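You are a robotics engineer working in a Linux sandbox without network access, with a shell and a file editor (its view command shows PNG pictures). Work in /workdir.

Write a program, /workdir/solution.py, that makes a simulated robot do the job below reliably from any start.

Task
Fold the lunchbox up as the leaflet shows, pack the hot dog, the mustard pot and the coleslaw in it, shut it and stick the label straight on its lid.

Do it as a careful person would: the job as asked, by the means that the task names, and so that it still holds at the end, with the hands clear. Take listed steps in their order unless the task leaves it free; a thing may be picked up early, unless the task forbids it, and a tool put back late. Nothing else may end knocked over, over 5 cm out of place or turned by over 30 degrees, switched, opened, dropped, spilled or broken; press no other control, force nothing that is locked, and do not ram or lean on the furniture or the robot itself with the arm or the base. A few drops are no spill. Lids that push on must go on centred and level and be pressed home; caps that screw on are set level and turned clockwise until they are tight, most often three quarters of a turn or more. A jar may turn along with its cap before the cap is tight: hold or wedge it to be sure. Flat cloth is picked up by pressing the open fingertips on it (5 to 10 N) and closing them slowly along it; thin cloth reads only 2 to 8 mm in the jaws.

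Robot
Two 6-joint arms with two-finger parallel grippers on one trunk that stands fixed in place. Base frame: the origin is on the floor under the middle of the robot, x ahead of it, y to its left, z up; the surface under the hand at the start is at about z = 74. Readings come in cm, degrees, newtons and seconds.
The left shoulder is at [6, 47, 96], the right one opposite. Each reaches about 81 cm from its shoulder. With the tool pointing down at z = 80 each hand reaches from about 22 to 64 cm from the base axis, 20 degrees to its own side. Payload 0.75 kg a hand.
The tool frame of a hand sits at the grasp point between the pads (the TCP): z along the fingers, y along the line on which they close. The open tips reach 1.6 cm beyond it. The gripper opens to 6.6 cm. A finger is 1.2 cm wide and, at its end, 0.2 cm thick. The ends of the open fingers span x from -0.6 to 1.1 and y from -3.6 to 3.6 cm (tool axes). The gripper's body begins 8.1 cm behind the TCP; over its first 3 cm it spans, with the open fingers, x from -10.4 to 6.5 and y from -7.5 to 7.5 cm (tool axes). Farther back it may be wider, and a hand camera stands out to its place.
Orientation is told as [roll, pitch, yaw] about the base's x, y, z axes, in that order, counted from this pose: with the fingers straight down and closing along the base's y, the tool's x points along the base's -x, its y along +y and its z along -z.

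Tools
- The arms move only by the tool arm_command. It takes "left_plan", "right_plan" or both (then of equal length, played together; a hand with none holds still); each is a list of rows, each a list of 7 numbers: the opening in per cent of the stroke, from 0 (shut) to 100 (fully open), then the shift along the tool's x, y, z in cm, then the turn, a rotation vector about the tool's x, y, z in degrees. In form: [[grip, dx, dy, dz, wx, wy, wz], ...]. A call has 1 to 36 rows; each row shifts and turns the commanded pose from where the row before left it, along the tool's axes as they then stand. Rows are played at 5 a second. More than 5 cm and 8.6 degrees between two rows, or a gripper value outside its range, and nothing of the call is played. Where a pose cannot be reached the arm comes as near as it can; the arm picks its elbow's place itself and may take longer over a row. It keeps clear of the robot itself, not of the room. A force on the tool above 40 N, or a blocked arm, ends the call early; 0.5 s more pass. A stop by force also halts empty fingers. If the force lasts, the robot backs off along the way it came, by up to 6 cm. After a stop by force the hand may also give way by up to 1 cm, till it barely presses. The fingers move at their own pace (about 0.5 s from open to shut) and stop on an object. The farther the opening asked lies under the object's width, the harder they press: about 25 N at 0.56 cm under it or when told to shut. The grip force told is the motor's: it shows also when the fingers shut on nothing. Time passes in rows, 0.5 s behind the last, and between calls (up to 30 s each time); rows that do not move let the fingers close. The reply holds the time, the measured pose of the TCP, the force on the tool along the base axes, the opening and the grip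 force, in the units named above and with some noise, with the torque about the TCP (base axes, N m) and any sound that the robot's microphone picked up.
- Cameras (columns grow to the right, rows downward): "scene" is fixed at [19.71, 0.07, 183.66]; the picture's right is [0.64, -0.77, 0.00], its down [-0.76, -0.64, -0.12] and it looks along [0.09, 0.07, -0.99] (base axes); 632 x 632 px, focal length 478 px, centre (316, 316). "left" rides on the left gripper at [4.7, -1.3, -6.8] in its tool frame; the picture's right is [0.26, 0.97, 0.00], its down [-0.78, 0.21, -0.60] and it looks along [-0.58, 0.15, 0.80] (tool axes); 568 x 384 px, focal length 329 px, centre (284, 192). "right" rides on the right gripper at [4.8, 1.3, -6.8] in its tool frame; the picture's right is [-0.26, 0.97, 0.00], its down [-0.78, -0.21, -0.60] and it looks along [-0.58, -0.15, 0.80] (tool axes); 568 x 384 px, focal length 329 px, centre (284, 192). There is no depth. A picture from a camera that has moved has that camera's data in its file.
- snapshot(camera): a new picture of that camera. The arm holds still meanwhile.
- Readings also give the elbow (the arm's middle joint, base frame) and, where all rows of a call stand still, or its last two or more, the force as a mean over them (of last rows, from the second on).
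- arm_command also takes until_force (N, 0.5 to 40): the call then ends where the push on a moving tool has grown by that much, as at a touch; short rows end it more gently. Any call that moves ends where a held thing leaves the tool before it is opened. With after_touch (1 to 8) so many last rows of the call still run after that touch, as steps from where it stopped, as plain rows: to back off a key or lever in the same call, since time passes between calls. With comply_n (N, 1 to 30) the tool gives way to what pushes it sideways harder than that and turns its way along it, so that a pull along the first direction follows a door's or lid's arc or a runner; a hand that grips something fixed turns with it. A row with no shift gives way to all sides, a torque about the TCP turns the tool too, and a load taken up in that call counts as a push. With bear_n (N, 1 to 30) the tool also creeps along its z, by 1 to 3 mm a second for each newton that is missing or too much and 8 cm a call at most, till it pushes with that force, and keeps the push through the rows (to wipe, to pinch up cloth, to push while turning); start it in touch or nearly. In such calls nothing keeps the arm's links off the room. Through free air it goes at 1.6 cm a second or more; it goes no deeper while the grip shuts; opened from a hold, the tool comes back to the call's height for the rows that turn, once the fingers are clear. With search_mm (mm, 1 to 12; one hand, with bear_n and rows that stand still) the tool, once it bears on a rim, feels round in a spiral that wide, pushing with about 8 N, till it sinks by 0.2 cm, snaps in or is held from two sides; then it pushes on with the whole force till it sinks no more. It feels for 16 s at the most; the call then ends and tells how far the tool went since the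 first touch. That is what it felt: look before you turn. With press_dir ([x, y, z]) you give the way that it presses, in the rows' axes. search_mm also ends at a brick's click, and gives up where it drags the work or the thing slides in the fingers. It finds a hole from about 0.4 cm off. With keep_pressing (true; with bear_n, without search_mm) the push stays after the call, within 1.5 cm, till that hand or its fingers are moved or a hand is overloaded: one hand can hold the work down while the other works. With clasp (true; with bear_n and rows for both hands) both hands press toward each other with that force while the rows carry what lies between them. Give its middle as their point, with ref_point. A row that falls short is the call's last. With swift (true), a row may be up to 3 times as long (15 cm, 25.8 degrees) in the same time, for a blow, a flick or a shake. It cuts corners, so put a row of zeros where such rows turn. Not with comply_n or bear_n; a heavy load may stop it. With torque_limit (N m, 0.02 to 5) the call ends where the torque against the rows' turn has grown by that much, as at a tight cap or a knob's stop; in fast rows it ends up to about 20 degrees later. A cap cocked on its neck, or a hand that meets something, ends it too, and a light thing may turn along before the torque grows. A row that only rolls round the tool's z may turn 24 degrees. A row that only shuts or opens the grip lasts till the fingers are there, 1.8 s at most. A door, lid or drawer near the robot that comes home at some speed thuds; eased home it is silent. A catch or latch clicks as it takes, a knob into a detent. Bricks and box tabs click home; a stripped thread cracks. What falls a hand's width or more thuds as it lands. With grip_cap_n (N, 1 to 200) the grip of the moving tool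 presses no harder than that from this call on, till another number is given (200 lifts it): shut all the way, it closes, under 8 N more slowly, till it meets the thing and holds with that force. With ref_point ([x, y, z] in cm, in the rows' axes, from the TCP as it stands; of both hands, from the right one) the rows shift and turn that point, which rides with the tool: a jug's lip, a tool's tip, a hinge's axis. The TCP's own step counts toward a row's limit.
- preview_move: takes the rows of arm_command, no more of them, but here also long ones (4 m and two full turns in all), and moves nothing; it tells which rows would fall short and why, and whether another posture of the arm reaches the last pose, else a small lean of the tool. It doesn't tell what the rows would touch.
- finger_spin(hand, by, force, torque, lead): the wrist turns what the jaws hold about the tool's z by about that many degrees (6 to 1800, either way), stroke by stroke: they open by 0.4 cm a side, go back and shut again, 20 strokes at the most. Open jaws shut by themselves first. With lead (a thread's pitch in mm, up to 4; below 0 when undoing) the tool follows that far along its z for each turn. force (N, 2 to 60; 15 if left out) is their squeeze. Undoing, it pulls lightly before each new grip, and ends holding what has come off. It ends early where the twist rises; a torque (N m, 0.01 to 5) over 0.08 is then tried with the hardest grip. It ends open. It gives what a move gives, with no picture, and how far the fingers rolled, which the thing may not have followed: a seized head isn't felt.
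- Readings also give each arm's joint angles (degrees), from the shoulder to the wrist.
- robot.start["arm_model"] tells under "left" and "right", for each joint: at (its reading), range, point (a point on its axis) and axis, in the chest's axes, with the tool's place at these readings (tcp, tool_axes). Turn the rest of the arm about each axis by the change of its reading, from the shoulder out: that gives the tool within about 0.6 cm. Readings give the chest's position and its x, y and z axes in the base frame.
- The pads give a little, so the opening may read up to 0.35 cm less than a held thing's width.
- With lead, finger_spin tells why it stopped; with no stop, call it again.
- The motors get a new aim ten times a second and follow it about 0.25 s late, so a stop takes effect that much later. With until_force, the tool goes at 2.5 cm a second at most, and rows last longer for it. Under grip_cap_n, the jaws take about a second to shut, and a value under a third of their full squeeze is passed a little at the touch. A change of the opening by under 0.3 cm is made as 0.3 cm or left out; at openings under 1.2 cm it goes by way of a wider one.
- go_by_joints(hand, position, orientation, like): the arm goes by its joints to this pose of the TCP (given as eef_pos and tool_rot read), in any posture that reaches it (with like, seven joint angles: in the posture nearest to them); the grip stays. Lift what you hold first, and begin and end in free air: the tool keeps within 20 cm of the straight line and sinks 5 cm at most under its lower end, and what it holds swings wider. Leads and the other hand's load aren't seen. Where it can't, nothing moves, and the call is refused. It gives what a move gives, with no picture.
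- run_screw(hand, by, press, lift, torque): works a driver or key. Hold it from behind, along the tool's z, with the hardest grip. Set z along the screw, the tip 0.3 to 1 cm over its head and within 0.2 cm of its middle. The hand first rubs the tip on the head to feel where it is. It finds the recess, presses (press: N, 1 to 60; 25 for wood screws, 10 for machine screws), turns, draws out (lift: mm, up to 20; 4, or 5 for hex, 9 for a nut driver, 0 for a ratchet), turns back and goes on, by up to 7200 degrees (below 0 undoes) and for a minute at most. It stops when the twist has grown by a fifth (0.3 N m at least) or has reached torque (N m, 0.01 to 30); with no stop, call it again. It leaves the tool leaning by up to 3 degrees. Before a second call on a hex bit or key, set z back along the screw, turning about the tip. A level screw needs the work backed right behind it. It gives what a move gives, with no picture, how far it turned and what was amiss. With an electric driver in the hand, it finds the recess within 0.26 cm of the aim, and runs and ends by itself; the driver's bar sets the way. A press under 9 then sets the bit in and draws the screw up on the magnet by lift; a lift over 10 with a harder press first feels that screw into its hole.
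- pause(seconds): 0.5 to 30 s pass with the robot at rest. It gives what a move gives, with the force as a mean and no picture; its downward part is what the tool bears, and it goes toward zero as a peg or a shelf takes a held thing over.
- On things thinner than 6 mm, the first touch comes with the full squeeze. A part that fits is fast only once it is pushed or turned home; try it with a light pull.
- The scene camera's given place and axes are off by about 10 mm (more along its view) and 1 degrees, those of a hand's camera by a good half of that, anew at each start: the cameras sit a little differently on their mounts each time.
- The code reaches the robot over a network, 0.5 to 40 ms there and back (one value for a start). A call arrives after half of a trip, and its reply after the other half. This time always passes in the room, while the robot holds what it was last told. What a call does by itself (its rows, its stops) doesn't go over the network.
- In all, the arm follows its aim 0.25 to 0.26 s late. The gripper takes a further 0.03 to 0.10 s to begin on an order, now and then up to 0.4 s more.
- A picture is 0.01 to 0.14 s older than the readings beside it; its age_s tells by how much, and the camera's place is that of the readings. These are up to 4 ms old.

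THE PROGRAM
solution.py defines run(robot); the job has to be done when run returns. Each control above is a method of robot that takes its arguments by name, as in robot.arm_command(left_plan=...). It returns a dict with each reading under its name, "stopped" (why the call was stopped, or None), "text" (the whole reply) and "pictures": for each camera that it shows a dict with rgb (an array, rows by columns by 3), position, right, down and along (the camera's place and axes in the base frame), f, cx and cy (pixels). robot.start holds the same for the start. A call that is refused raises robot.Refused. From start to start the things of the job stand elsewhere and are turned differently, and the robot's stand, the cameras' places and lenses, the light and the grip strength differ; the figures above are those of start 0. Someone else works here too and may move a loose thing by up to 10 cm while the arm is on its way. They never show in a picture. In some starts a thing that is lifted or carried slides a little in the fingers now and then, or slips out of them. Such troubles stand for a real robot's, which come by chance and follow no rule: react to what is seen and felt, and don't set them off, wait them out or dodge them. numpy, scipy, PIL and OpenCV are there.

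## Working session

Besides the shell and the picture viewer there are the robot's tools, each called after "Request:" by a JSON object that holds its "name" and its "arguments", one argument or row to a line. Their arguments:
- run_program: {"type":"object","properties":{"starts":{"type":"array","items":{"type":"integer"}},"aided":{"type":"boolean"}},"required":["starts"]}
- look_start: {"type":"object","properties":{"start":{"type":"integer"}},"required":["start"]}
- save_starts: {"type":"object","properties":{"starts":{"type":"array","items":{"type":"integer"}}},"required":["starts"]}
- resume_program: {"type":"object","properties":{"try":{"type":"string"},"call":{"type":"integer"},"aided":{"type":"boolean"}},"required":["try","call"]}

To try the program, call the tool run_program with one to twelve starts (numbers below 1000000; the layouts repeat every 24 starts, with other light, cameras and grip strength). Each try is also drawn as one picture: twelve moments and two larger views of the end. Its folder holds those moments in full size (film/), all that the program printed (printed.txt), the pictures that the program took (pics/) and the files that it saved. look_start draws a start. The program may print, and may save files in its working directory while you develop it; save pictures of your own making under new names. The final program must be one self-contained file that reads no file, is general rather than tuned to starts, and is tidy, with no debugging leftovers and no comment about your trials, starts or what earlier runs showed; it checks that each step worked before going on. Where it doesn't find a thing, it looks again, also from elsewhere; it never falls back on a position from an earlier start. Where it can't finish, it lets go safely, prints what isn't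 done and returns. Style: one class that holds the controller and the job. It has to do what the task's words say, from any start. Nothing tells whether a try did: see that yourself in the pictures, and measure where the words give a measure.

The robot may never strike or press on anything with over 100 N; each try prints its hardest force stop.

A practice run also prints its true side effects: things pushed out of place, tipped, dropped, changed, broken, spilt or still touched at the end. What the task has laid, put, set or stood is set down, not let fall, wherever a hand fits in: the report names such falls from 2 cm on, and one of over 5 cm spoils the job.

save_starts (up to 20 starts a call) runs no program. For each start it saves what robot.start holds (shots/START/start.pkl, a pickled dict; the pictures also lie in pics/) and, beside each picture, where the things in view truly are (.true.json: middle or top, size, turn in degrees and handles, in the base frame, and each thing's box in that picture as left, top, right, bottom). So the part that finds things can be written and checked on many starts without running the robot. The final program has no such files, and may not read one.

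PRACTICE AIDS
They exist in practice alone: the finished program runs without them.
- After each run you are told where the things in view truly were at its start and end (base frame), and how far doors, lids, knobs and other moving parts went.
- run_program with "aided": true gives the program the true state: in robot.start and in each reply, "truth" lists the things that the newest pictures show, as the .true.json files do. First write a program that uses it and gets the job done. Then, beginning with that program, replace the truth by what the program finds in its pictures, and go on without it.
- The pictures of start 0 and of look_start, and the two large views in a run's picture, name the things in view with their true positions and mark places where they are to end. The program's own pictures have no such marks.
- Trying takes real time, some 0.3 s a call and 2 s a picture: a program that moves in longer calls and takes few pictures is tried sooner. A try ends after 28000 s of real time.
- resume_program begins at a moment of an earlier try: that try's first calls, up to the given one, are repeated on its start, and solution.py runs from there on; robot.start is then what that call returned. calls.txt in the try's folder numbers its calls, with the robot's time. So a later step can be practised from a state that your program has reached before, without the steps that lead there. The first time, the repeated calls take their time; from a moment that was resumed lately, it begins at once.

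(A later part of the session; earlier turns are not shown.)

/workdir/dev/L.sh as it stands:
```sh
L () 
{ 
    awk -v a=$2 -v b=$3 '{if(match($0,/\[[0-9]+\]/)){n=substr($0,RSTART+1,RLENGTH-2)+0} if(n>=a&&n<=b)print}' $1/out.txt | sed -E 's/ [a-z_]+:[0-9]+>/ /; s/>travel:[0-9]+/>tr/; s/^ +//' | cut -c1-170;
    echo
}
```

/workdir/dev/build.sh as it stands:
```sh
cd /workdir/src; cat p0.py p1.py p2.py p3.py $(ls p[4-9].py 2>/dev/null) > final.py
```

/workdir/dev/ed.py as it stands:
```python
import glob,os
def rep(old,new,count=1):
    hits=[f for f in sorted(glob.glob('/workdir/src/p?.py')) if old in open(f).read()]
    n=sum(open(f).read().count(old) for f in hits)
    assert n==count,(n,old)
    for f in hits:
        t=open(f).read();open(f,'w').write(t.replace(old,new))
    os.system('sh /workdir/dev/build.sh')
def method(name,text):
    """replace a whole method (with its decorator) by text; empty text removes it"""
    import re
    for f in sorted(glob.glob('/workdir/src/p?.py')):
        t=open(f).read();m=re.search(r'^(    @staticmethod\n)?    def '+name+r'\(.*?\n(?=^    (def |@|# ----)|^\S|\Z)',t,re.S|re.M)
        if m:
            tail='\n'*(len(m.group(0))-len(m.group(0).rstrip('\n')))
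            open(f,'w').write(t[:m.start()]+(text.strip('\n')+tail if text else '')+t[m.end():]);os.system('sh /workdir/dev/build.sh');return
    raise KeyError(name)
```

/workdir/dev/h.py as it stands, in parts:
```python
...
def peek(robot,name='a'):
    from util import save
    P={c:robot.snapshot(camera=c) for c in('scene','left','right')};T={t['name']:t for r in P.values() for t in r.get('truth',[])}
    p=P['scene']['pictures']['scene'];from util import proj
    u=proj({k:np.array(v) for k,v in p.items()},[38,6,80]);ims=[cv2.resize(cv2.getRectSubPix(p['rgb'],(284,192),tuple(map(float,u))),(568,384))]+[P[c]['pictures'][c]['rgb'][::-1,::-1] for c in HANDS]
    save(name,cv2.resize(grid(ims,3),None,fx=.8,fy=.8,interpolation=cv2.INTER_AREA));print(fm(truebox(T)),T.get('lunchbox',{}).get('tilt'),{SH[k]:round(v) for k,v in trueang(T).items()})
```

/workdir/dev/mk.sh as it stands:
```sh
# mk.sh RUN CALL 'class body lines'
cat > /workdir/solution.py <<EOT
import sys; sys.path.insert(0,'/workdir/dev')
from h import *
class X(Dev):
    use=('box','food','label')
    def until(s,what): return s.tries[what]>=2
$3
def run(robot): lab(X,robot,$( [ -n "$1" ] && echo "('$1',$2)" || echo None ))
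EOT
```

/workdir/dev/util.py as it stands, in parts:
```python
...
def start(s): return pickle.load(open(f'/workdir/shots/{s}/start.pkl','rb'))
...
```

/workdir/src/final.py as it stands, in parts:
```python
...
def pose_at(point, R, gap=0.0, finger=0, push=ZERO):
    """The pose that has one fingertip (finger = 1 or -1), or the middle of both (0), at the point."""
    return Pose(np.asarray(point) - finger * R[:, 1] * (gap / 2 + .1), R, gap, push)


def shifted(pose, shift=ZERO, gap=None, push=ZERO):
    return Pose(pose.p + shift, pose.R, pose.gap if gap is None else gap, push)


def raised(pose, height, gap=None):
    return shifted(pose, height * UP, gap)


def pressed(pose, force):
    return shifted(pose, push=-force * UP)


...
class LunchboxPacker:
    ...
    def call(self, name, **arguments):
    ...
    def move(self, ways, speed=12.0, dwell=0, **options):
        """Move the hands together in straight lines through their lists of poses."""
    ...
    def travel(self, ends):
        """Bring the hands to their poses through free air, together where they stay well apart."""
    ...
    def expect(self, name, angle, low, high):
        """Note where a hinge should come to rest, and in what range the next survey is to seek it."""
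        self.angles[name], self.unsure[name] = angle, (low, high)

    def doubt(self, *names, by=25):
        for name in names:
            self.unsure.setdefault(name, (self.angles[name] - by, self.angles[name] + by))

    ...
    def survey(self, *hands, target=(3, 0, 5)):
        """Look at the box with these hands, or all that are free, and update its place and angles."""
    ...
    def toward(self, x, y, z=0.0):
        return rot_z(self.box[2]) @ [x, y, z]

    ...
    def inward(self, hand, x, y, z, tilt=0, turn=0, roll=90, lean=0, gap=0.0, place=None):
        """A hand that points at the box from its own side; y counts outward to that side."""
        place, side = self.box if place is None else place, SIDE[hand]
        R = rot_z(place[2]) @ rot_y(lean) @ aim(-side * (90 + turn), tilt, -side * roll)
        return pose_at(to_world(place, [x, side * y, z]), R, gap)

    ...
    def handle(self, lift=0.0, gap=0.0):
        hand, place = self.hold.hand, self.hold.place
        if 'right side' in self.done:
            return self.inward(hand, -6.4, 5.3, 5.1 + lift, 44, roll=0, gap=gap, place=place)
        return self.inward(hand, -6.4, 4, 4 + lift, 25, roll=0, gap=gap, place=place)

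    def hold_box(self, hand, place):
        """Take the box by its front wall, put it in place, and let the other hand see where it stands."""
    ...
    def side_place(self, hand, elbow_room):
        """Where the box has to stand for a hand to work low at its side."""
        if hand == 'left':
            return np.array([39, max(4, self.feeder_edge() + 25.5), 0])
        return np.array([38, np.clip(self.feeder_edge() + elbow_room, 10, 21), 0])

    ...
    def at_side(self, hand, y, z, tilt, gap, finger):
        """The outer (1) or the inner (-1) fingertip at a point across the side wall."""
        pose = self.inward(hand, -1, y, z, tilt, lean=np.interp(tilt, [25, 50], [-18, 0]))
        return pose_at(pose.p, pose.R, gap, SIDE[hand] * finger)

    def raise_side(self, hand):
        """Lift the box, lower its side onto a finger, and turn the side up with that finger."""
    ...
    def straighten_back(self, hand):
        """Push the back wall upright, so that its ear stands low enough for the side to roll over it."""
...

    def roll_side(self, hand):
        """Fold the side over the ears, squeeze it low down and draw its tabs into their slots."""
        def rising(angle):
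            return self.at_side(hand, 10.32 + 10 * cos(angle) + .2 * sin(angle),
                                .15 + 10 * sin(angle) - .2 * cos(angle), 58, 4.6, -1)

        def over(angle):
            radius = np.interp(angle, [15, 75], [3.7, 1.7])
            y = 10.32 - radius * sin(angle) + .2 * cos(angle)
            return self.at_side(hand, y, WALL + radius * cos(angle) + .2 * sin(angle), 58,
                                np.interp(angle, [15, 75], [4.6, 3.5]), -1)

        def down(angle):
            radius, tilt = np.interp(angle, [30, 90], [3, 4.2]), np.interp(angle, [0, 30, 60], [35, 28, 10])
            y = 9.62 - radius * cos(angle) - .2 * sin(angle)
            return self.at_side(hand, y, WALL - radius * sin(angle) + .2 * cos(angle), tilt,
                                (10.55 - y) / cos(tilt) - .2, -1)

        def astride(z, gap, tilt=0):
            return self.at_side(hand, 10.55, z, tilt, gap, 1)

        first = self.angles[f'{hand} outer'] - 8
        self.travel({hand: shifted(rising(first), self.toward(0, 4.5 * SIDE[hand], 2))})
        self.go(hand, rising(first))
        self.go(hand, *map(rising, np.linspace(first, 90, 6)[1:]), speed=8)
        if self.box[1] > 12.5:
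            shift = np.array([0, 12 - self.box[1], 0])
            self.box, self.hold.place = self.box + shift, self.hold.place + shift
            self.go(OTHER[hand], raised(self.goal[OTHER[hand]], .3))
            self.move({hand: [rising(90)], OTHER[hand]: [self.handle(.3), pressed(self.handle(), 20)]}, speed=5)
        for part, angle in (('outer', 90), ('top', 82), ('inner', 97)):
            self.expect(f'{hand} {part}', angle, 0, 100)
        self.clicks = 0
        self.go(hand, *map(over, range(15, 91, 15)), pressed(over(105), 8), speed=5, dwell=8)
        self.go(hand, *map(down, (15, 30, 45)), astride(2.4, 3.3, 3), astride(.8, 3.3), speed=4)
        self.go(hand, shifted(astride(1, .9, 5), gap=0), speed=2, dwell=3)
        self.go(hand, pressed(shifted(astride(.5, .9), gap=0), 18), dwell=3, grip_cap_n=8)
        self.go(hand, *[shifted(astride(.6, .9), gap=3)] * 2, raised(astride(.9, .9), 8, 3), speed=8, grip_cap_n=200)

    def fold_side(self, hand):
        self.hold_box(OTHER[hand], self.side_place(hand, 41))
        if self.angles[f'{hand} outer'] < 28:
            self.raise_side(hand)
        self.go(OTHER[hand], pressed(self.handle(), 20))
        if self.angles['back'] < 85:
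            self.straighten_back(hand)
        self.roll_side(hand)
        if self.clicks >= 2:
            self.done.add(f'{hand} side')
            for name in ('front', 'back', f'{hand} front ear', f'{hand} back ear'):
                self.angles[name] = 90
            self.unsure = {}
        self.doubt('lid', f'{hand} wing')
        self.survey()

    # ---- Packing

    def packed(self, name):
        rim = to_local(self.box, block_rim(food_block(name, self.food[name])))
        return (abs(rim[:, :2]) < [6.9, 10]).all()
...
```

```bash
cd /workdir/dev; python3 - <<'EOF'
from ed import *
method('roll_side','''
    def roll_side(self, hand):
        """Fold the side over the ears, setting the upper crease by itself, until the fingers are astride it."""
        def rising(angle):
            radius, gap, finger = (4.3, STROKE, 1) if curled else (10, 4.6, -1)
            return self.at_side(hand, 10.32 + radius * cos(angle) + .2 * sin(angle),
                                .15 + radius * sin(angle) - .2 * cos(angle), 58, gap, finger)

        def over(angle):
            radius, gap = np.interp(angle, [15, 75], [3.7, 1.7]), np.interp(angle, [15, 75], [4.6, 3.5])
            return self.at_side(hand, 10.32 - radius * sin(angle) + .2 * cos(angle),
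                                WALL + radius * cos(angle) + .2 * sin(angle), 58, gap, -1)

        def down(angle):
            radius, tilt = np.interp(angle, [30, 90], [3, 4.2]), np.interp(angle, [0, 30, 60], [35, 28, 10])
            y = 9.62 - radius * cos(angle) - .2 * sin(angle)
            return self.at_side(hand, y, WALL - radius * sin(angle) + .2 * cos(angle), tilt,
                                (10.55 - y) / cos(tilt) - .2, -1)

        curled = self.angles[f'{hand} top'] > 20
        first = 30 if curled else self.angles[f'{hand} outer'] - 8
        self.travel({hand: shifted(rising(first), self.toward(0, 4.5 * SIDE[hand], 0 if curled else 2))})
        self.go(hand, rising(first))
        self.go(hand, *map(rising, np.linspace(first, 90, 6)[1:]), speed=8)
        if self.box[1] > 12.5:
            shift = np.array([0, 12 - self.box[1], 0])
            self.box, self.hold.place = self.box + shift, self.hold.place + shift
            self.go(OTHER[hand], raised(self.goal[OTHER[hand]], .3))
            self.move({hand: [rising(90)], OTHER[hand]: [self.handle(.3), pressed(self.handle(), 20)]}, speed=5)
        for part, angle in (('outer', 52), ('top', 45), ('inner', 60)):
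            self.expect(f'{hand} {part}', angle, 25, 100)
        self.go(hand, *map(over, range(75 if curled else 15, 91, 15)), pressed(over(105), 8), speed=5, dwell=8)
        self.go(hand, *map(down, (15, 30, 45)), self.at_side(hand, 10.55, 2.4, 3, 3.3, 1), speed=4)

    def press_tabs(self, hand):
        """Squeeze the rolled side low down and draw its tabs into their slots. Counts their clicks."""
        def astride(z, gap=0.0, tilt=0):
            return shifted(self.at_side(hand, 10.55, z, tilt, max(gap, .9), 1), gap=gap)

        self.go(hand, astride(.8, 3.3), speed=4)
        self.go(hand, astride(1, tilt=5), speed=2, dwell=3)
        for squeeze, push in ((8, 18), (16, 26), (5, 18), (22, 30)):
            self.go(hand, pressed(astride(.5), push), dwell=3, grip_cap_n=squeeze)
            if self.clicks >= 2:
                break
            self.go(hand, *[astride(.6, 2.4)] * 3, astride(1.4, 2.4), astride(1.4), dwell=4, grip_cap_n=200)
        self.go(hand, *[shifted(astride(.6), gap=3)] * 2, raised(astride(.9), 8, 3), speed=8, grip_cap_n=200)
''')
method('fold_side','''
    def fold_side(self, hand):
        self.hold_box(OTHER[hand], self.side_place(hand, 41))
        if self.angles[f'{hand} outer'] < 25:
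            self.raise_side(hand)
        self.go(OTHER[hand], pressed(self.handle(), 20))
        if self.angles['back'] < 80:
            self.straighten_back(hand)
        stood, self.clicks = self.angles[f'{hand} outer'] > 84, 0
        self.roll_side(hand)
        self.press_tabs(hand)
        if self.clicks:
            self.angles.update({f'{hand} {part}': 90 for part in ('outer', 'top', 'inner', 'front ear', 'back ear')})
            self.angles.update(front=90, back=89)
            self.unsure = {f'{hand} outer': (40, 90)}
        self.doubt('lid', f'{hand} wing')
        self.survey()
        if (self.clicks >= 2 or stood) and self.angles[f'{hand} outer'] > 80:
            self.done.add(f'{hand} side')
''')
rep(" Counts their clicks.","")
EOF
cd ../runs; . ../dev/L.sh; L 083_start14 321 347; grep -E "^%|!!|^\*" 085_start14/out.txt | tr '\n' ';'; grep fold_wing 085_start14/out.txt | cut -c1-120 | tail -22
```

```text
* mustard pot[321] (35.9 8.2 89.3) err(0.2 -0.2 89.3)
## [321] 583s fold the right wing
[322] 589.5 hold_box:1336>tr L(-6.3 5.5 10.0) e(1 2 -1) F(3 -2 4) g5.09
[323] 590.9 hold_box:1337 L(-6.3 5.6 5.0) e(1 3 -1) F(-0 -0 3) g5.09
[324] 592.6 hold_box:1338>pinch:1036>grip:488 L(-6.3 5.6 5.0) e(1 3 -1) F(1 3 7) g0.25
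[325] 595.2 hold_box:1340>shift_box:1350 L(-6.5 5.5 4.9) e(-1 2 -2) F(-7 6 6) g0.25
[326] 596.3 hold_box:1341>survey:921>tr R(-5.6 -12.6 25.9) e(-1 -1 -1) F(9 13 3) g6.59
* fit[328] q0.45 true(37.8 5.8 -0.6) err(0.1 0.1 0.0) 
[329] 601.5 travel:593 R(11.8 -19.7 11.5) e(-0 -1 0) F(-14 -3 3) g5.40
[330] 602.8 fold_wing:1539 R(11.7 -11.6 11.4) e(-1 -0 -1) F(-14 -7 4) g5.40
[331] 607.8 fold_wing:1540 R(7.7 -6.8 11.4) e(13 -10 -1) F(-6 -15 4) g1.94
[333] 618.8 fold_wing:1542 R(4.3 -18.1 11.4) e(-1 -1 -1) F(9 5 -8) g5.49
[334] 623.7 survey:921>tr R(-5.8 -12.4 26.1) e(-2 -1 1) F(1 1 -6) g6.40
* fit[336] q0.42 true(38.2 5.9 0.4) err(0.3 0.1 0.3) Lid=1(+6)
## [336] 624s fold the right wing
[337] 625.5 hold_box:1341>survey:921>tr R(-5.6 -12.4 26.1) e(-0 -1 1) F(-5 -9 -3) g6.40
* fit[339] q0.40 true(38.2 5.9 0.6) err(0.2 0.2 0.3) 
[340] 631.0 travel:593 R(11.8 -19.9 11.4) e(-1 -3 -1) F(-14 -3 4) g5.49
[341] 632.4 fold_wing:1539 R(11.8 -11.8 11.4) e(-1 -2 -1) F(-15 -7 4) g5.49
[342] 637.3 fold_wing:1540 R(7.6 -7.1 11.3) e(12 -13 -2) F(-7 -16 4) g1.99
[344] 648.4 fold_wing:1542 R(4.2 -18.1 11.6) e(-2 -1 1) F(9 5 -8) g5.53
[345] 653.0 survey:921>tr R(-5.6 -12.4 26.3) e(-0 -1 3) F(0 -0 -6) g6.42
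* fit[347] q0.46 true(38.4 6.0 1.6) err(0.2 0.2 -0.2) Lid=-1
## [347] 653s fold the right wing
## end [347] 653s real 656s

* fit[328] q0.45 true(37.9 5.8 -0.1) err(-0.0 0.0 -0.5) ;% 1539.0 0.0 -0.1 -0.3 rW=-16;% 1540.0 -0.2 -0.4 -1.6 Lid=4 rW=5;% 1540.2 -0.3 -0.5 -2.2 Lid=7 rW=30;% 1540.4 -0.3 -0.4 -2.0 rW=62;% 1540.6 -0.1 -0.2 -0.5 Lid=3 rW=88;% 1540.8 0.2 -0.0 1.0 rW=118;% 1540.10 0.4 0.1 2.2 Lid=-1 rW=154;% 1542.0 0.1 -0.3 -0.6 rW=112;% 1542.2 0.1 -0.3 -0.5 rW=92;* fit[369] q0.44 true(38.0 5.6 -0.6) err(0.1 0.2 0.2) Lid=1;  [322] 589.5 fold_wing:1535>hold_box:1336>travel:593 L(-6.3 5.5 10.0) e(1 2 -1) F(2 -2 5) g5.09
  [323] 590.9 fold_wing:1535>hold_box:1337 L(-6.2 5.6 5.0) e(2 3 -1) F(1 -0 3) g5.09
  [324] 592.4 fold_wing:1535>hold_box:1338>pinch:1036>grip:488 L(-6.3 5.6 4.9) e(1 3 -2) F(-2 1 6) g0.25
  [325] 594.9 fold_wing:1535>hold_box:1340>shift_box:1350 L(-6.4 5.5 4.9) e(0 2 -2) F(-7 6 3) g0.25
  [326] 596.1 fold_wing:1535>hold_box:1341>survey:921>travel:593 R(-5.6 -12.6 26.0) e(-1 -1 -0) F(9 13 4) g6.59
  [329] 601.2 fold_wing:1537>travel:593 R(11.8 -19.7 11.6) e(-0 -1 1) F(-15 -4 4) g5.40
  [330] 602.6 fold_wing:1539 R(11.7 -11.6 11.4) e(-1 -0 -1) F(-15 -7 5) g5.40
  [334] 604.4 fold_wing:1540 R(8.1 -12.6 11.2) e(1 -1 -3) F(16 6 -7) g5.38
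  [338] 605.9 fold_wing:1540 R(5.7 -12.6 11.3) e(4 -4 -2) F(15 4 -7) g5.38
  [342] 607.1 fold_wing:1540 R(4.3 -11.4 11.2) e(3 -4 -3) F(13 4 -8) g5.38
  [346] 608.3 fold_wing:1540 R(4.7 -9.8 11.2) e(1 -4 -3) F(10 4 -8) g5.40
  [350] 609.9 fold_wing:1540 R(5.3 -7.7 11.5) e(2 -2 -0) F(-8 -9 4) g3.51
  [354] 611.6 fold_wing:1540 R(6.6 -6.0 11.4) e(2 -2 -1) F(-9 -10 4) g1.81
  [359] 621.5 fold_wing:1542 R(4.7 -8.2 11.4) e(-1 -1 -1) F(10 8 -7) g3.88
  [363] 623.7 fold_wing:1542 R(4.2 -18.0 11.3) e(-2 -0 -2) F(9 6 -8) g5.45
  [367] 628.7 fold_wing:1544>survey:921>travel:593 R(-5.7 -12.4 26.0) e(-2 -0 0) F(1 0 -7) g6.37
```

```bash
cd /workdir; cat > solution.py <<'EOT'
import sys; sys.path.insert(0,'/workdir/dev')
from h import *
def run(robot):
    peek(robot);print({k:v for k,v in robot.start.items() if k.startswith('right')})
EOT
```

```text
(no output)
```

Request:
{"name": "resume_program", "arguments": {
  "try": "083_start14",
  "call": 331,
  "aided": true
}}

```text
start 14: the program ran to its end; ended at 608 s after 3 calls; force stops 0; side effects: lunch box front is still touched; lunch box lid is still touched; lunch box right dust is still touched; picture: runs/094_start14/film.png
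truly, at the start (base frame, cm): lunchbox middle [25.2, 5.8, 74.1], turned -87.0 degrees; hot dog middle [36.4, 40.1, 75.8], turned -82.0 degrees; lunchbox inside top [25.6, 5.9, 74.3], turned -87.0 degrees; mustard pot middle [46.4, 46.5, 75.3], turned -58.0 degrees; coleslaw middle [50.8, 29.3, 75.7], turned 95.0 degrees; label middle [43.5, -25.8, 81.5], turned -85.0 degrees; lunchbox right outer wall middle [25.8, -7.6, 74.1], turned to 0.0 degrees (shut 90.0, open 0.0); lunchbox right back ear middle [35.2, -6.6, 74.1], turned to 0.0 degrees (shut 90.0, open 0.0); lunchbox right wall top middle [26.0, -11.1, 74.1], turned to 0.0 degrees (shut 90.0, open 0.0); lunchbox back wall middle [34.7, 6.3, 74.1], turned to -0.0 degrees (shut 90.0, open 0.0); lunchbox right inner wall middle [26.1, -14.6, 74.1], turned to 0.0 degrees (shut 90.0, open 0.0); lunchbox left inner wall middle [24.2, 26.2, 74.1], turned to 0.0 degrees (shut 90.0, open 0.0); lunchbox right lid wing middle [44.8, -4.8, 74.1], turned to 0.0 degrees (shut 90.0, open 0.0); lunchbox left wall top middle [24.4, 22.8, 74.1], turned to 0.0 degrees (shut 90.0, open 0.0); lunchbox left back ear middle [34.0, 19.1, 74.1], turned to 0.0 degrees (shut 90.0, open 0.0); lunchbox lid middle [44.1, 6.7, 74.1], turned to -0.0 degrees (shut 90.0, open 0.0)
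truly, at the end (base frame, cm): lunchbox middle [39.4, 6.7, 74.3], turned -81.0 degrees; hot dog middle [42.2, 8.3, 76.2], turned 100.0 degrees; lunchbox inside top [39.8, 6.7, 74.4], turned -81.0 degrees; mustard pot middle [37.9, 2.7, 75.8], turned -47.0 degrees; coleslaw middle [36.6, 10.1, 76.1], turned 105.0 degrees; label middle [43.5, -25.8, 81.5], turned -85.0 degrees; lunchbox right lid wing middle [43.9, -1.1, 86.7], turned to 106.2 degrees (shut 90.0, open 0.0); lunchbox right wall top middle [41.0, -3.1, 80.7], turned to 82.4 degrees (shut 90.0, open 0.0); lunchbox front wall middle [33.0, 5.7, 77.4], turned to 90.1 degrees (shut 90.0, open 0.0); lunchbox left wall top middle [37.7, 16.6, 80.5], turned to 80.8 degrees (shut 90.0, open 0.0); lunchbox left inner wall middle [37.8, 16.2, 77.5], turned to 98.5 degrees (shut 90.0, open 0.0); lunchbox left outer wall middle [37.7, 16.9, 77.3], turned to 89.6 degrees (shut 90.0, open 0.0); lunchbox right inner wall middle [40.9, -2.8, 77.6], turned to 96.9 degrees (shut 90.0, open 0.0); lunchbox right outer wall middle [41.0, -3.5, 77.5], turned to 89.6 degrees (shut 90.0, open 0.0); lunchbox lid middle [44.8, 7.7, 86.8], turned to 5.6 degrees (shut 90.0, open 0.0); lunchbox left back ear middle [41.2, 17.2, 77.1], turned to 89.6 degrees (shut 90.0, open 0.0)
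truly, parts that move: lunchbox right outer wall turns from 90 (shut) to 0 (open) degrees: 0 at the start, 0 to 89.6 on the way, 89.6 at the end; lunchbox right back ear turns from 90 (shut) to 0 (open) degrees: 0 at the start, 0 to 0 on the way, 0 at the end; lunchbox right wall top turns from 90 (shut) to 0 (open) degrees: 0 at the start, 0 to 82.4 on the way, 82.4 at the end; lunchbox back wall turns from 90 (shut) to 0 (open) degrees: -0 at the start, -0 to 91.2 on the way, 91.2 at the end; lunchbox right inner wall turns from 90 (shut) to 0 (open) degrees: 0 at the start, 0 to 97 on the way, 96.9 at the end; lunchbox left inner wall turns from 90 (shut) to 0 (open) degrees: 0 at the start, 0 to 98.7 on the way, 98.5 at the end; lunchbox right lid wing turns from 90 (shut) to 0 (open) degrees: 0 at the start, -16.4 to 106.2 on the way, 106.2 at the end; lunchbox left wall top turns from 90 (shut) to 0 (open) degrees: 0 at the start, 0 to 80.8 on the way, 80.8 at the end
39.4 6.7 9.2 1 {'F': 90, 'B': 91, 'Lid': 6, 'lFE': 90, 'lBE': 90, 'lO': 90, 'lT': 81, 'lI': 98, 'rO': 90, 'rT': 82, 'rI': 97, 'rW': 106}
{'right_eef_pos': [43.95, -2.17, 85.47], 'right_tool_rot': [0.7, -67.2, 90.0], 'right_force': [-6.3, -15.2, 4.3], 'right_mean force': [-5.83, -14.88, 4.29], 'right_torque': [0.23, 0.14, 0.1], 'right_finger_gap': 1.94, 'right_grip_force': 3.4, 'right_joint angles': [34.7, 42.8, 0.0, 91.0, 95.6, 50.2, -128.5], 'right_elbow': [26.41, -32.9, 114.0], "right joints allow a turn about the tool's z of": [300.0, -40.0]}
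```

View /workdir/v/a.png

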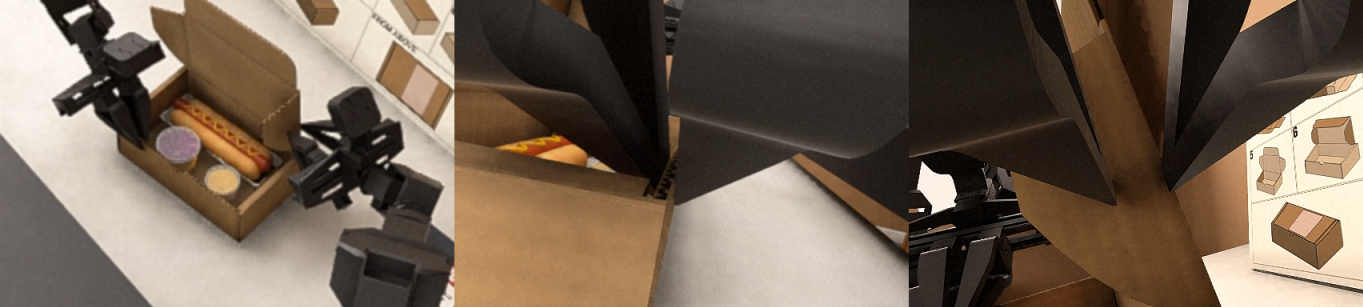

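```bash
cd /workdir/dev; python3 - <<'EOF'
from ed import *
method('fold_wing','''
    def fold_wing(self, hand):
        """Turn a wing in with one finger and squeeze it against the lid to set its crease."""
        def at(angle):
            x = WALL - np.interp(angle, [-30, 10, 55, 110, 160], [0, 1.8, 1.8, .3, -.5]) - 4.4 * sin(angle)
            y = 9.2 - np.interp(angle, [60, 120], [0, .5]) + 4.4 * cos(angle)
            pose = self.inward(hand, x + .25 * cos(angle), y + .25 * sin(angle), 12.3, 70,
                               np.interp(angle, [20, 90], [22, 0]), 0)
            return pose_at(pose.p, pose.R, 5.5 if angle < 100 else 6.9 - x, -np.sign(pose.R[:, 1] @ self.toward(1, 0)))

        self.hold_box(OTHER[hand], LID_PLACE)
        self.go(OTHER[hand], pressed(self.handle(), 18))
        outward, first = self.toward(0, 8 * SIDE[hand]), min(self.angles[f'{hand} wing'], 70) - 35
        self.travel({hand: shifted(at(first), outward)})
        self.expect(f'{hand} wing', 94, 30, 130)
        self.go(hand, at(first))
        self.go(hand, *map(at, np.linspace(first, 90, 8)), speed=5)
        self.go(hand, *map(at, (105, 120, 135, 148, 160)), speed=2.5, dwell=2)
        self.call('pause', seconds=10)
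        self.go(hand, at(135), at(110), at(80), shifted(at(80), outward), speed=8)
        self.doubt('lid', 'flap')
        self.survey()
''')
EOF
sh mk.sh 083_start14 321 ''
```

```text
(no output)
```

Request:
{"name": "resume_program", "arguments": {
  "try": "083_start14",
  "call": 321,
  "aided": true
}}

```text
start 14: the program ran to its end; ended at 763 s after 91 calls; force stops 0; side effects: none; picture: runs/095_start14/film.png
truly, at the start (base frame, cm): lunchbox middle [25.2, 5.8, 74.1], turned -87.0 degrees; hot dog middle [36.4, 40.1, 75.8], turned -82.0 degrees; lunchbox inside top [25.6, 5.9, 74.3], turned -87.0 degrees; mustard pot middle [46.4, 46.5, 75.3], turned -58.0 degrees; coleslaw middle [50.8, 29.3, 75.7], turned 95.0 degrees; label middle [43.5, -25.8, 81.5], turned -85.0 degrees; lunchbox right outer wall middle [25.8, -7.6, 74.1], turned to 0.0 degrees (shut 90.0, open 0.0); lunchbox right back ear middle [35.2, -6.6, 74.1], turned to 0.0 degrees (shut 90.0, open 0.0); lunchbox right wall top middle [26.0, -11.1, 74.1], turned to 0.0 degrees (shut 90.0, open 0.0); lunchbox back wall middle [34.7, 6.3, 74.1], turned to -0.0 degrees (shut 90.0, open 0.0); lunchbox right inner wall middle [26.1, -14.6, 74.1], turned to 0.0 degrees (shut 90.0, open 0.0); lunchbox left inner wall middle [24.2, 26.2, 74.1], turned to 0.0 degrees (shut 90.0, open 0.0); lunchbox right lid wing middle [44.8, -4.8, 74.1], turned to 0.0 degrees (shut 90.0, open 0.0); lunchbox left wall top middle [24.4, 22.8, 74.1], turned to 0.0 degrees (shut 90.0, open 0.0); lunchbox left back ear middle [34.0, 19.1, 74.1], turned to 0.0 degrees (shut 90.0, open 0.0); lunchbox lid middle [44.1, 6.7, 74.1], turned to -0.0 degrees (shut 90.0, open 0.0)
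truly, at the end (base frame, cm): lunchbox middle [36.8, 5.0, 74.1], turned -100.0 degrees; hot dog middle [40.1, 5.5, 76.1], turned 79.0 degrees; label middle [43.5, -25.8, 81.5], turned -85.0 degrees; lunchbox left wall top middle [38.5, 14.9, 80.5], turned to 81.2 degrees (shut 90.0, open 0.0); lunchbox left lid wing middle [37.8, 13.8, 79.9], turned to 99.3 degrees (shut 90.0, open 0.0); lunchbox tuck flap middle [30.9, 6.0, 81.0], turned to 101.6 degrees (shut 90.0, open 0.0); lunchbox lid middle [37.0, 5.0, 82.1], turned to 73.1 degrees (shut 90.0, open 0.0); lunchbox left inner wall middle [38.4, 14.5, 77.5], turned to 98.1 degrees (shut 90.0, open 0.0); lunchbox left outer wall middle [38.5, 15.2, 77.3], turned to 89.6 degrees (shut 90.0, open 0.0); lunchbox front wall middle [30.4, 6.1, 77.3], turned to 89.6 degrees (shut 90.0, open 0.0); lunchbox right wall top middle [35.1, -4.9, 80.5], turned to 82.8 degrees (shut 90.0, open 0.0); lunchbox right lid wing middle [34.8, -3.6, 79.9], turned to 99.1 degrees (shut 90.0, open 0.0); lunchbox back wall middle [43.0, 3.9, 77.3], turned to 91.2 degrees (shut 90.0, open 0.0); lunchbox right outer wall middle [35.0, -5.2, 77.3], turned to 89.6 degrees (shut 90.0, open 0.0); lunchbox right inner wall middle [35.1, -4.5, 77.4], turned to 96.5 degrees (shut 90.0, open 0.0); label feeder middle [46.1, -25.6, 77.7], turned -85.0 degrees
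truly, parts that move: lunchbox right outer wall turns from 90 (shut) to 0 (open) degrees: 0 at the start, 0 to 89.6 on the way, 89.6 at the end; lunchbox right back ear turns from 90 (shut) to 0 (open) degrees: 0 at the start, 0 to 0 on the way, 0 at the end; lunchbox right wall top turns from 90 (shut) to 0 (open) degrees: 0 at the start, 0 to 82.8 on the way, 82.8 at the end; lunchbox back wall turns from 90 (shut) to 0 (open) degrees: -0 at the start, -0 to 91.2 on the way, 91.2 at the end; lunchbox right inner wall turns from 90 (shut) to 0 (open) degrees: 0 at the start, 0 to 97 on the way, 96.5 at the end; lunchbox left inner wall turns from 90 (shut) to 0 (open) degrees: 0 at the start, 0 to 98.7 on the way, 98.1 at the end; lunchbox right lid wing turns from 90 (shut) to 0 (open) degrees: 0 at the start, -16.4 to 166.2 on the way, 99.1 at the end; lunchbox left wall top turns from 90 (shut) to 0 (open) degrees: 0 at the start, 0 to 81.2 on the way, 81.2 at the end
```

```bash
cd /workdir/runs; . ../dev/L.sh; L 095_start14 321 500 | grep -v "hold_box\|survey"
```

```text
## [321] 583s fold the right wing
* fit[328] q0.45 true(37.8 5.8 -0.1) err(0.1 0.0 -0.5) 
[329] 598.0 fold_wing:1561 L(-6.2 5.6 4.8) e(1 2 -3) F(-2 6 20) g0.25
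[330] 603.1 travel:592 R(12.7 -18.8 12.2) e(1 -1 -1) F(-15 -5 4) g5.40
[331] 604.5 fold_wing:1565 R(12.5 -10.8 12.3) e(-2 -1 -0) F(-16 -8 4) g5.40
[332] 608.4 fold_wing:1566 R(4.1 -9.5 12.1) e(1 -3 -2) F(10 4 -7) g5.40
[333] 612.0 fold_wing:1567 R(6.1 -4.8 12.1) e(1 -1 -2) F(-7 -9 4) g1.43
[335] 625.0 fold_wing:1569 R(3.7 -17.9 12.1) e(-2 0 -2) F(9 5 -8) g5.53
* fit[338] q0.41 true(37.9 5.7 -0.1) err(0.4 0.2 -0.3) Lid=2(+6)
## [338] 630s fold the left wing
* fit[343] q0.35 true(37.9 5.8 -0.1) err(0.1 0.1 0.0) T~0(-12)
* fit[349] q0.36 true(37.8 5.7 -0.6) err(0.2 -0.1 0.2) 
[350] 647.1 fold_wing:1561 R(-6.2 -5.6 4.8) e(1 -3 -3) F(-2 1 18) g0.25
[351] 652.3 travel:592 L(11.2 20.1 12.2) e(-1 2 -1) F(4 -0 3) g5.66
[352] 653.7 fold_wing:1565 L(11.3 12.1 12.1) e(0 2 -2) F(-14 4 2) g5.66
[353] 657.6 fold_wing:1566 L(4.1 9.5 12.3) e(0 3 0) F(11 -1 -7) g5.66
[354] 661.2 fold_wing:1567 L(6.1 4.9 12.1) e(0 3 -2) F(-10 7 4) g1.44
[356] 674.2 fold_wing:1569 L(3.6 17.9 12.4) e(-3 -0 1) F(9 -2 -7) g5.49
* fit[359] q0.37 true(37.8 5.7 -0.6) err(0.3 -0.1 -0.3) Lid=1
## [359] 679s fold the tuck flap
* fit[362] q0.36 true(37.8 5.7 -0.6) err(0.1 -0.1 0.0) 
[363] 682.5 travel:592 L(6.8 4.1 26.3) e(0 1 -1) F(-16 10 -7) g6.40
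[364] 683.7 fold_flap:1587 L(6.4 4.0 20.2) e(0 0 -2) F(4 -1 5) g6.40
[365] 685.4 pinch:1042>grip:487 L(6.3 4.0 20.0) e(-1 0 -4) F(4 -1 7) g0.19
[366] 692.8 fold_flap:1591 L(5.9 3.6 18.4) e(-3 -4 -1) F(-10 6 8) g0.19
[367] 695.1 fold_flap:1593 L(1.9 3.8 19.1) e(0 -2 1) F(2 -1 -2) g0.17
[368] 697.6 fold_flap:1594 L(-2.5 4.0 22.4) e(0 0 1) F(5 -10 -3) g3.97
* fit[371] q0.35 true(38.0 5.5 -1.9) err(0.5 -0.0 0.9) Lid=1(+4) T=54(-4)
## [371] 701s shut the lid
[372] 704.3 release_box:1369 R(-6.4 -5.1 11.1) e(-1 2 -0) F(-1 2 -6) g4.05
* fit[376] q0.45 true(38.0 5.6 -1.8) err(0.1 0.1 -0.1) 
[377] 711.8 travel:589 L(7.5 -1.3 23.5) e(-1 2 -1) F(-14 15 -6) g6.38
[378] 716.3 travel:589 R(10.0 -14.1 9.9) e(-0 -1 -1) F(-13 -7 2) g0.00
[379] 717.9 shut_lid:1619 R(7.1 -6.1 4.4) e(-0 -1 -1) F(2 1 3) g0.00
[380] 720.6 shut_lid:1622 L(1.1 -1.4 15.2) e(0 1 -4) F(3 -2 9) g6.40
[381] 722.7 shut_lid:1626 L(-0.8 -1.6 13.9) e(0 -1 5) F(2 -2 2) g4.90
!! stopped in row 4 (left hand): the held thing left the tool; the commanded pose is now the measured one
[384] 724.9 shut_lid:1626 L(-0.9 -1.6 13.9) e(-1 -1 5) F(9 -11 4) g4.92
[385] 726.0 shut_lid:1626 L(-1.9 -1.6 11.7) e(-1 -1 2) F(6 -10 4) g4.92
[386] 727.2 shut_lid:1626 L(-2.6 -1.6 9.6) e(-1 -1 -1) F(5 -11 1) g4.92
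[387] 728.1 shut_lid:1626 L(-3.2 -1.5 8.0) e(-2 -0 -5) F(-0 -4 7) g4.94
[388] 729.6 shut_lid:1628 L(-3.9 -1.2 8.4) e(5 3 3) F(-0 3 -4) g6.59
[389] 732.6 shut_lid:1629 L(-4.6 -1.3 8.2) e(13 2 15) F(-5 13 17) g6.59
[390] 734.7 shut_lid:1631 L(-5.8 -1.4 12.9) e(2 1 2) F(-2 3 -7) g6.57 R(9.9 -14.1 9.8) e(-1 -1 -2) F(10 5 -6) g0.00
* fit[394] q0.44 true(37.0 5.8 -3.5) err(0.1 0.0 -0.1) Lid=73 T=101(-4)
## [394] 738s shut the lid
* fit[398] q0.45 true(37.0 5.8 -3.6) err(0.2 0.1 -0.2) 
[399] 744.0 travel:592 L(-5.2 -1.4 7.8) e(1 1 -2) F(-5 9 3) g6.27 R(10.1 -14.1 9.9) e(1 -1 -1) F(-12 -7 4) g0.00
[400] 745.5 shut_lid:1619 R(7.1 -6.1 4.3) e(0 -1 -2) F(4 2 3) g0.00
[401] 747.8 shut_lid:1622 L(-3.4 -1.5 7.3) e(-2 0 -3) F(-8 13 5) g6.14
[402] 750.0 shut_lid:1626 L(-1.1 -1.5 12.9) e(-3 0 -5) F(-11 12 0) g4.96
[403] 751.2 shut_lid:1626 L(-1.9 -1.4 11.7) e(-1 1 1) F(6 -11 0) g4.96
[404] 752.3 shut_lid:1626 L(-2.6 -1.6 9.7) e(-0 -1 0) F(4 -10 -1) g4.96
[405] 753.3 shut_lid:1626 L(-3.2 -1.6 8.2) e(-1 -1 -2) F(0 -2 5) g4.94
[406] 754.9 shut_lid:1628 L(-4.1 -1.2 8.2) e(3 3 1) F(-2 2 -6) g6.59
[407] 757.8 shut_lid:1629 L(-4.6 -1.3 8.4) e(13 2 17) F(-7 16 18) g6.59
[408] 759.7 shut_lid:1631 L(-5.8 -1.4 12.9) e(2 1 2) F(-1 2 -6) g6.59 R(9.9 -14.0 9.9) e(-1 -0 -1) F(12 7 -6) g0.00
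* fit[412] q0.43 true(36.7 5.3 -9.9) err(0.1 0.1 -0.7) Lid=73 T=102(-5)
## [412] 763s shut the lid
## end [412] 763s real 200s
```

```bash
cd /workdir; ls runs/095_start14 runs/095_start14/film; cat dev/rv.py | head -40; cd dev; python3 rv.py 095_start14 394 | tail -3; grep -h "hot dog\[" ../runs/083_start14/out.txt | tail -4;  cd ../runs; . ../dev/L.sh; L 083_start14 252 272
```

```text
runs/095_start14:
calls.txt
film
film.png
out.txt
pics
printed.txt
solution.py
states.pkl
views.pkl

runs/095_start14/film:
00_583s.png
01_596s.png
02_630s.png
03_637s.png
04_646s.png
05_679s.png
06_680s.png
07_701s.png
08_708s.png
09_740s.png
10_763s.png
11_763s.png
"""offline replay of the finders"""
from h import *
from util import save
_c={}
def load(run):
    if run not in _c: _c.clear();_c[run]=pickle.load(open(glob.glob(f'/workdir/runs/{run}/views.pkl')[0],'rb'))
    return _c[run]
def mk(f):
    s=LunchboxPacker.__new__(LunchboxPacker);s.box=np.array(f['box']);s.angles=dict(f['angles']);s.done=f.get('done',set());return s
def get(run,n):
    V,F=load(run);f=next(f for f in F if f['views'][-1]==n);return mk(f),f,[loadview(V[k]) for k in f['views']]
gray=lambda a,lo=0,hi=1:np.dstack([np.clip((a-lo)/(hi-lo),0,1)*255]*3).astype(np.uint8)
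def half(M,k=.5): return cv2.resize(M,None,fx=k,fy=k,interpolation=cv2.INTER_AREA)
if __name__=='__main__':
    ims=[]
    for a in sys.argv[2:]:
        s,f,views=get(sys.argv[1],int(a));q=s.fit_box(views,f['hinges'],*f['a'],**f['k']);print(q,{SH[n]:round(s.angles[n]) for n in f['hinges']})
        ims+=[overlay(s,v) for v in views]
        if len(sys.argv)==3: ims+=[show(s,v,gray(v.card,-1,1)) for v in views]+[show(s,v,gray(np.max(v.edges,0)+.2*v.known)) for v in views]
    save('a',half(grid(ims,3),.7))
0.4443957655590376 {'Lid': 74, 'T': 97}
* hot dog[253] (32.0 46.3 0.0) err(-0.0 0.1 0.0)
* hot dog[255] (31.9 46.2 -0.5) err(-0.1 0.0 -0.5)
* hot dog[257] (33.6 46.2 -0.5) err(1.6 0.0 -0.5)
* hot dog[272] (40.9 12.8 90.9) err(0.1 -0.1 -0.1)
* hot dog[253] (32.0 46.3 0.0) err(-0.0 0.1 0.0)
[254] 474.5 pick:1057>tr L(-7.7 35.1 17.0) e(1 -0 -0) F(2 -1 5) g6.38
* hot dog[255] (31.9 46.2 -0.5) err(-0.1 0.0 -0.5)
[256] 476.0 pick:1069>tr L(-6.4 34.2 8.1) e(-0 -1 1) F(4 0 4) g6.38
* hot dog[257] (33.6 46.2 -0.5) err(1.6 0.0 -0.5)
[258] 477.6 pick:1072 L(-6.3 34.3 1.0) e(1 -0 -0) F(4 -0 4) g6.38
[259] 480.4 pick:1073 L(-6.4 34.2 0.9) e(0 -1 -1) F(3 -0 6) g5.24
[260] 481.1 pick:1075>carry:1079 L(-6.5 34.3 2.1) e(-1 0 -1) F(3 2 -8) g5.24
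[261] 488.9 carry:1079 L(-3.0 25.0 8.6) e(-0 -0 -0) F(-3 1 -9) g5.24
[262] 492.6 carry:1079 L(-0.2 -0.1 8.0) e(-0 2 -3) F(-10 9 0) g5.36
[263] 494.3 set_down:1085>carry:1079 L(-0.2 -0.2 1.2) e(-0 1 0) F(0 -0 7) g5.36
[264] 495.6 set_down:1086 L(-0.3 -0.0 1.2) e(-1 2 -1) F(3 -6 -5) g6.16
[265] 497.0 pack:1501 L(-0.2 -0.2 5.0) e(0 1 -0) F(-4 2 -7) g6.16
[266] 500.9 push_hot_dog:1519 L(-0.6 -0.1 1.9) e(1 -1 1) F(-6 5 -2) g0.00
[267] 502.2 pack:1505 L(-2.0 2.9 10.0) e(0 -1 0) F(9 -8 -3) g0.00
[268] 505.2 survey:921>tr L(-5.9 12.5 25.9) e(1 -2 -1) F(10 -4 0) g6.59
* fit[270] q0.33 true(37.9 11.9 -0.4) err(0.4 -0.1 0.3) 
[271] 507.7 travel:593 L(-3.6 2.2 18.0) e(1 0 -0) F(-8 6 -1) g6.59
* hot dog[272] (40.9 12.8 90.9) err(0.1 -0.1 -0.1)
## [272] 508s pack the coleslaw
```

View /workdir/v/a.png

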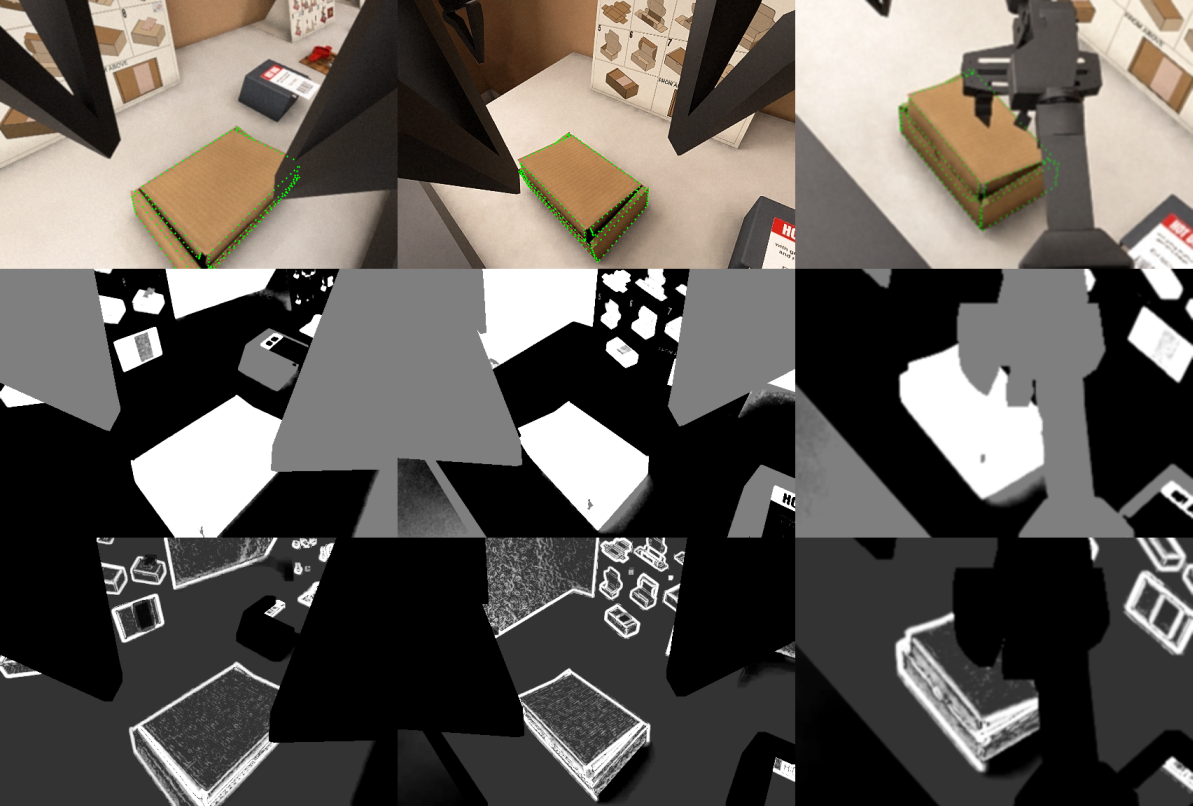

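```bash
cd /workdir/dev; sh mk.sh 083_start14 237 '    watch=("carry","push_hot_dog","set_down");cams=("scene","left");every=3
    def until(s,what): return "hot" not in what
    def see(s,tag):
        T=super().see(tag);t=T["hot dog"];print("%% dog",fm(to_local(s.box,t["centre"]+s.shift*[1,1,0])),"rel",fm((t["centre"]+s.shift*[1,1,0]-s.measured("left").p)@s.measured("left").R),t["yaw"],t.get("tilt"))'
```

```text
(no output)
```

Request:
{"name": "resume_program", "arguments": {
  "try": "083_start14",
  "call": 237,
  "aided": true
}}

```text
start 14: the program ran to its end; ended at 513 s after 68 calls; force stops 0; side effects: lunch box front is still touched; picture: runs/096_start14/film.png
truly, at the start (base frame, cm): lunchbox middle [25.2, 5.8, 74.1], turned -87.0 degrees; hot dog middle [36.4, 40.1, 75.8], turned -82.0 degrees; lunchbox inside top [25.6, 5.9, 74.3], turned -87.0 degrees; mustard pot middle [46.4, 46.5, 75.3], turned -58.0 degrees; coleslaw middle [50.8, 29.3, 75.7], turned 95.0 degrees; label middle [43.5, -25.8, 81.5], turned -85.0 degrees; lunchbox right outer wall middle [25.8, -7.6, 74.1], turned to 0.0 degrees (shut 90.0, open 0.0); lunchbox right back ear middle [35.2, -6.6, 74.1], turned to 0.0 degrees (shut 90.0, open 0.0); lunchbox right wall top middle [26.0, -11.1, 74.1], turned to 0.0 degrees (shut 90.0, open 0.0); lunchbox back wall middle [34.7, 6.3, 74.1], turned to -0.0 degrees (shut 90.0, open 0.0); lunchbox right inner wall middle [26.1, -14.6, 74.1], turned to 0.0 degrees (shut 90.0, open 0.0); lunchbox left inner wall middle [24.2, 26.2, 74.1], turned to 0.0 degrees (shut 90.0, open 0.0); lunchbox right lid wing middle [44.8, -4.8, 74.1], turned to 0.0 degrees (shut 90.0, open 0.0); lunchbox left wall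 top middle [24.4, 22.8, 74.1], turned to 0.0 degrees (shut 90.0, open 0.0); lunchbox left back ear middle [34.0, 19.1, 74.1], turned to 0.0 degrees (shut 90.0, open 0.0); lunchbox lid middle [44.1, 6.7, 74.1], turned to -0.0 degrees (shut 90.0, open 0.0)
truly, at the end (base frame, cm): lunchbox middle [37.9, 11.6, 74.1], turned -90.0 degrees; hot dog middle [40.9, 12.6, 76.1], turned 90.0 degrees; lunchbox inside top [38.3, 11.6, 74.3], turned -90.0 degrees; mustard pot middle [46.4, 46.5, 75.3], turned -58.0 degrees; coleslaw middle [56.0, 45.8, 75.7], turned 95.0 degrees; label middle [43.5, -25.8, 81.5], turned -85.0 degrees; lunchbox front wall middle [31.5, 11.6, 77.3], turned to 90.2 degrees (shut 90.0, open 0.0); lunchbox right wall top middle [37.9, 1.6, 80.5], turned to 82.3 degrees (shut 90.0, open 0.0); lunchbox right inner wall middle [37.9, 2.0, 77.4], turned to 97.0 degrees (shut 90.0, open 0.0); lunchbox right outer wall middle [37.9, 1.3, 77.3], turned to 89.6 degrees (shut 90.0, open 0.0); lunchbox tuck flap middle [45.0, 11.6, 95.7], turned to 0.1 degrees (shut 90.0, open 0.0); lunchbox lid middle [44.6, 11.6, 86.7], turned to -1.3 degrees (shut 90.0, open 0.0); lunchbox left lid wing middle [44.4, 23.2, 86.8], turned to 7.1 degrees (shut 90.0, open 0.0); lunchbox back wall middle [44.4, 11.6, 77.3], turned to 89.2 degrees (shut 90.0, open 0.0); lunchbox left wall top middle [37.9, 21.7, 80.5], turned to 80.6 degrees (shut 90.0, open 0.0); lunchbox right lid wing middle [45.3, 0.2, 86.8], turned to -16.4 degrees (shut 90.0, open 0.0)
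truly, parts that move: lunchbox right outer wall turns from 90 (shut) to 0 (open) degrees: 0 at the start, 0 to 90.4 on the way, 89.6 at the end; lunchbox right back ear turns from 90 (shut) to 0 (open) degrees: 0 at the start, -19.7 to 146.5 on the way, 89.6 at the end; lunchbox right wall top turns from 90 (shut) to 0 (open) degrees: 0 at the start, 0 to 99.2 on the way, 82.3 at the end; lunchbox back wall turns from 90 (shut) to 0 (open) degrees: -0 at the start, -0 to 144.7 on the way, 89.2 at the end; lunchbox right inner wall turns from 90 (shut) to 0 (open) degrees: 0 at the start, -0.1 to 110 on the way, 97 at the end; lunchbox left inner wall turns from 90 (shut) to 0 (open) degrees: 0 at the start, 0 to 110.5 on the way, 98.6 at the end; lunchbox right lid wing turns from 90 (shut) to 0 (open) degrees: 0 at the start, -37.3 to 0.3 on the way, -16.4 at the end; lunchbox left wall top turns from 90 (shut) to 0 (open) degrees: 0 at the start, 0 to 98.2 on the way, 80.6 at the end
```

```bash
cd /workdir/runs; grep -A1 "^% " 096_start14/out.txt | grep -v "^--" | paste - -
```

```text
% 1085.0 0.1 0.1 0.0 	%% dog -6.0 34.5 3.0 rel 0.1 0.2 -0.9 0.0 0
% 1085.0 0.1 0.1 0.0 	%% dog -5.5 33.1 6.2 rel 0.0 0.1 -0.9 11.0 2
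% 1085.3 0.1 0.1 0.0 	%% dog -5.0 31.1 6.0 rel -0.0 0.1 -0.9 27.0 3
% 1085.6 0.1 0.1 0.0 	%% dog -4.5 29.3 6.0 rel 0.0 0.1 -0.9 44.0 4
% 1085.9 0.1 0.1 0.0 	%% dog -4.0 27.7 6.1 rel 0.0 0.1 -0.9 61.0 3
% 1085.12 0.1 0.1 0.0 	%% dog -3.5 26.3 6.2 rel -0.0 0.1 -0.9 78.0 2
% 1085.15 0.1 0.1 0.0 	%% dog -3.1 25.2 9.5 rel -0.0 0.1 -0.9 90.0 0
% 1085.18 0.1 0.1 -0.1 Lid=-3	%% dog -0.3 1.0 9.1 rel -0.9 0.1 -1.2 81.0 5
% 1085.0 0.1 0.0 0.0 	%% dog -0.3 0.9 2.3 rel -0.8 0.1 -1.4 83.0 5
% 1092.0 0.1 0.0 0.0 	%% dog -0.3 0.9 2.1 rel -0.7 -0.1 -1.3 83.0 0
% 1546.0 0.1 0.0 0.0 	%% dog -0.3 0.9 2.1 rel -1.6 -3.5 2.5 83.0 0
% 1546.3 0.1 0.0 0.0 	%% dog 3.1 1.0 2.1 rel -1.0 -2.7 -0.3 90.0 0
% 1546.6 0.1 0.0 0.0 	%% dog 3.1 1.0 2.1 rel -0.9 -3.8 -0.4 90.0 0
```

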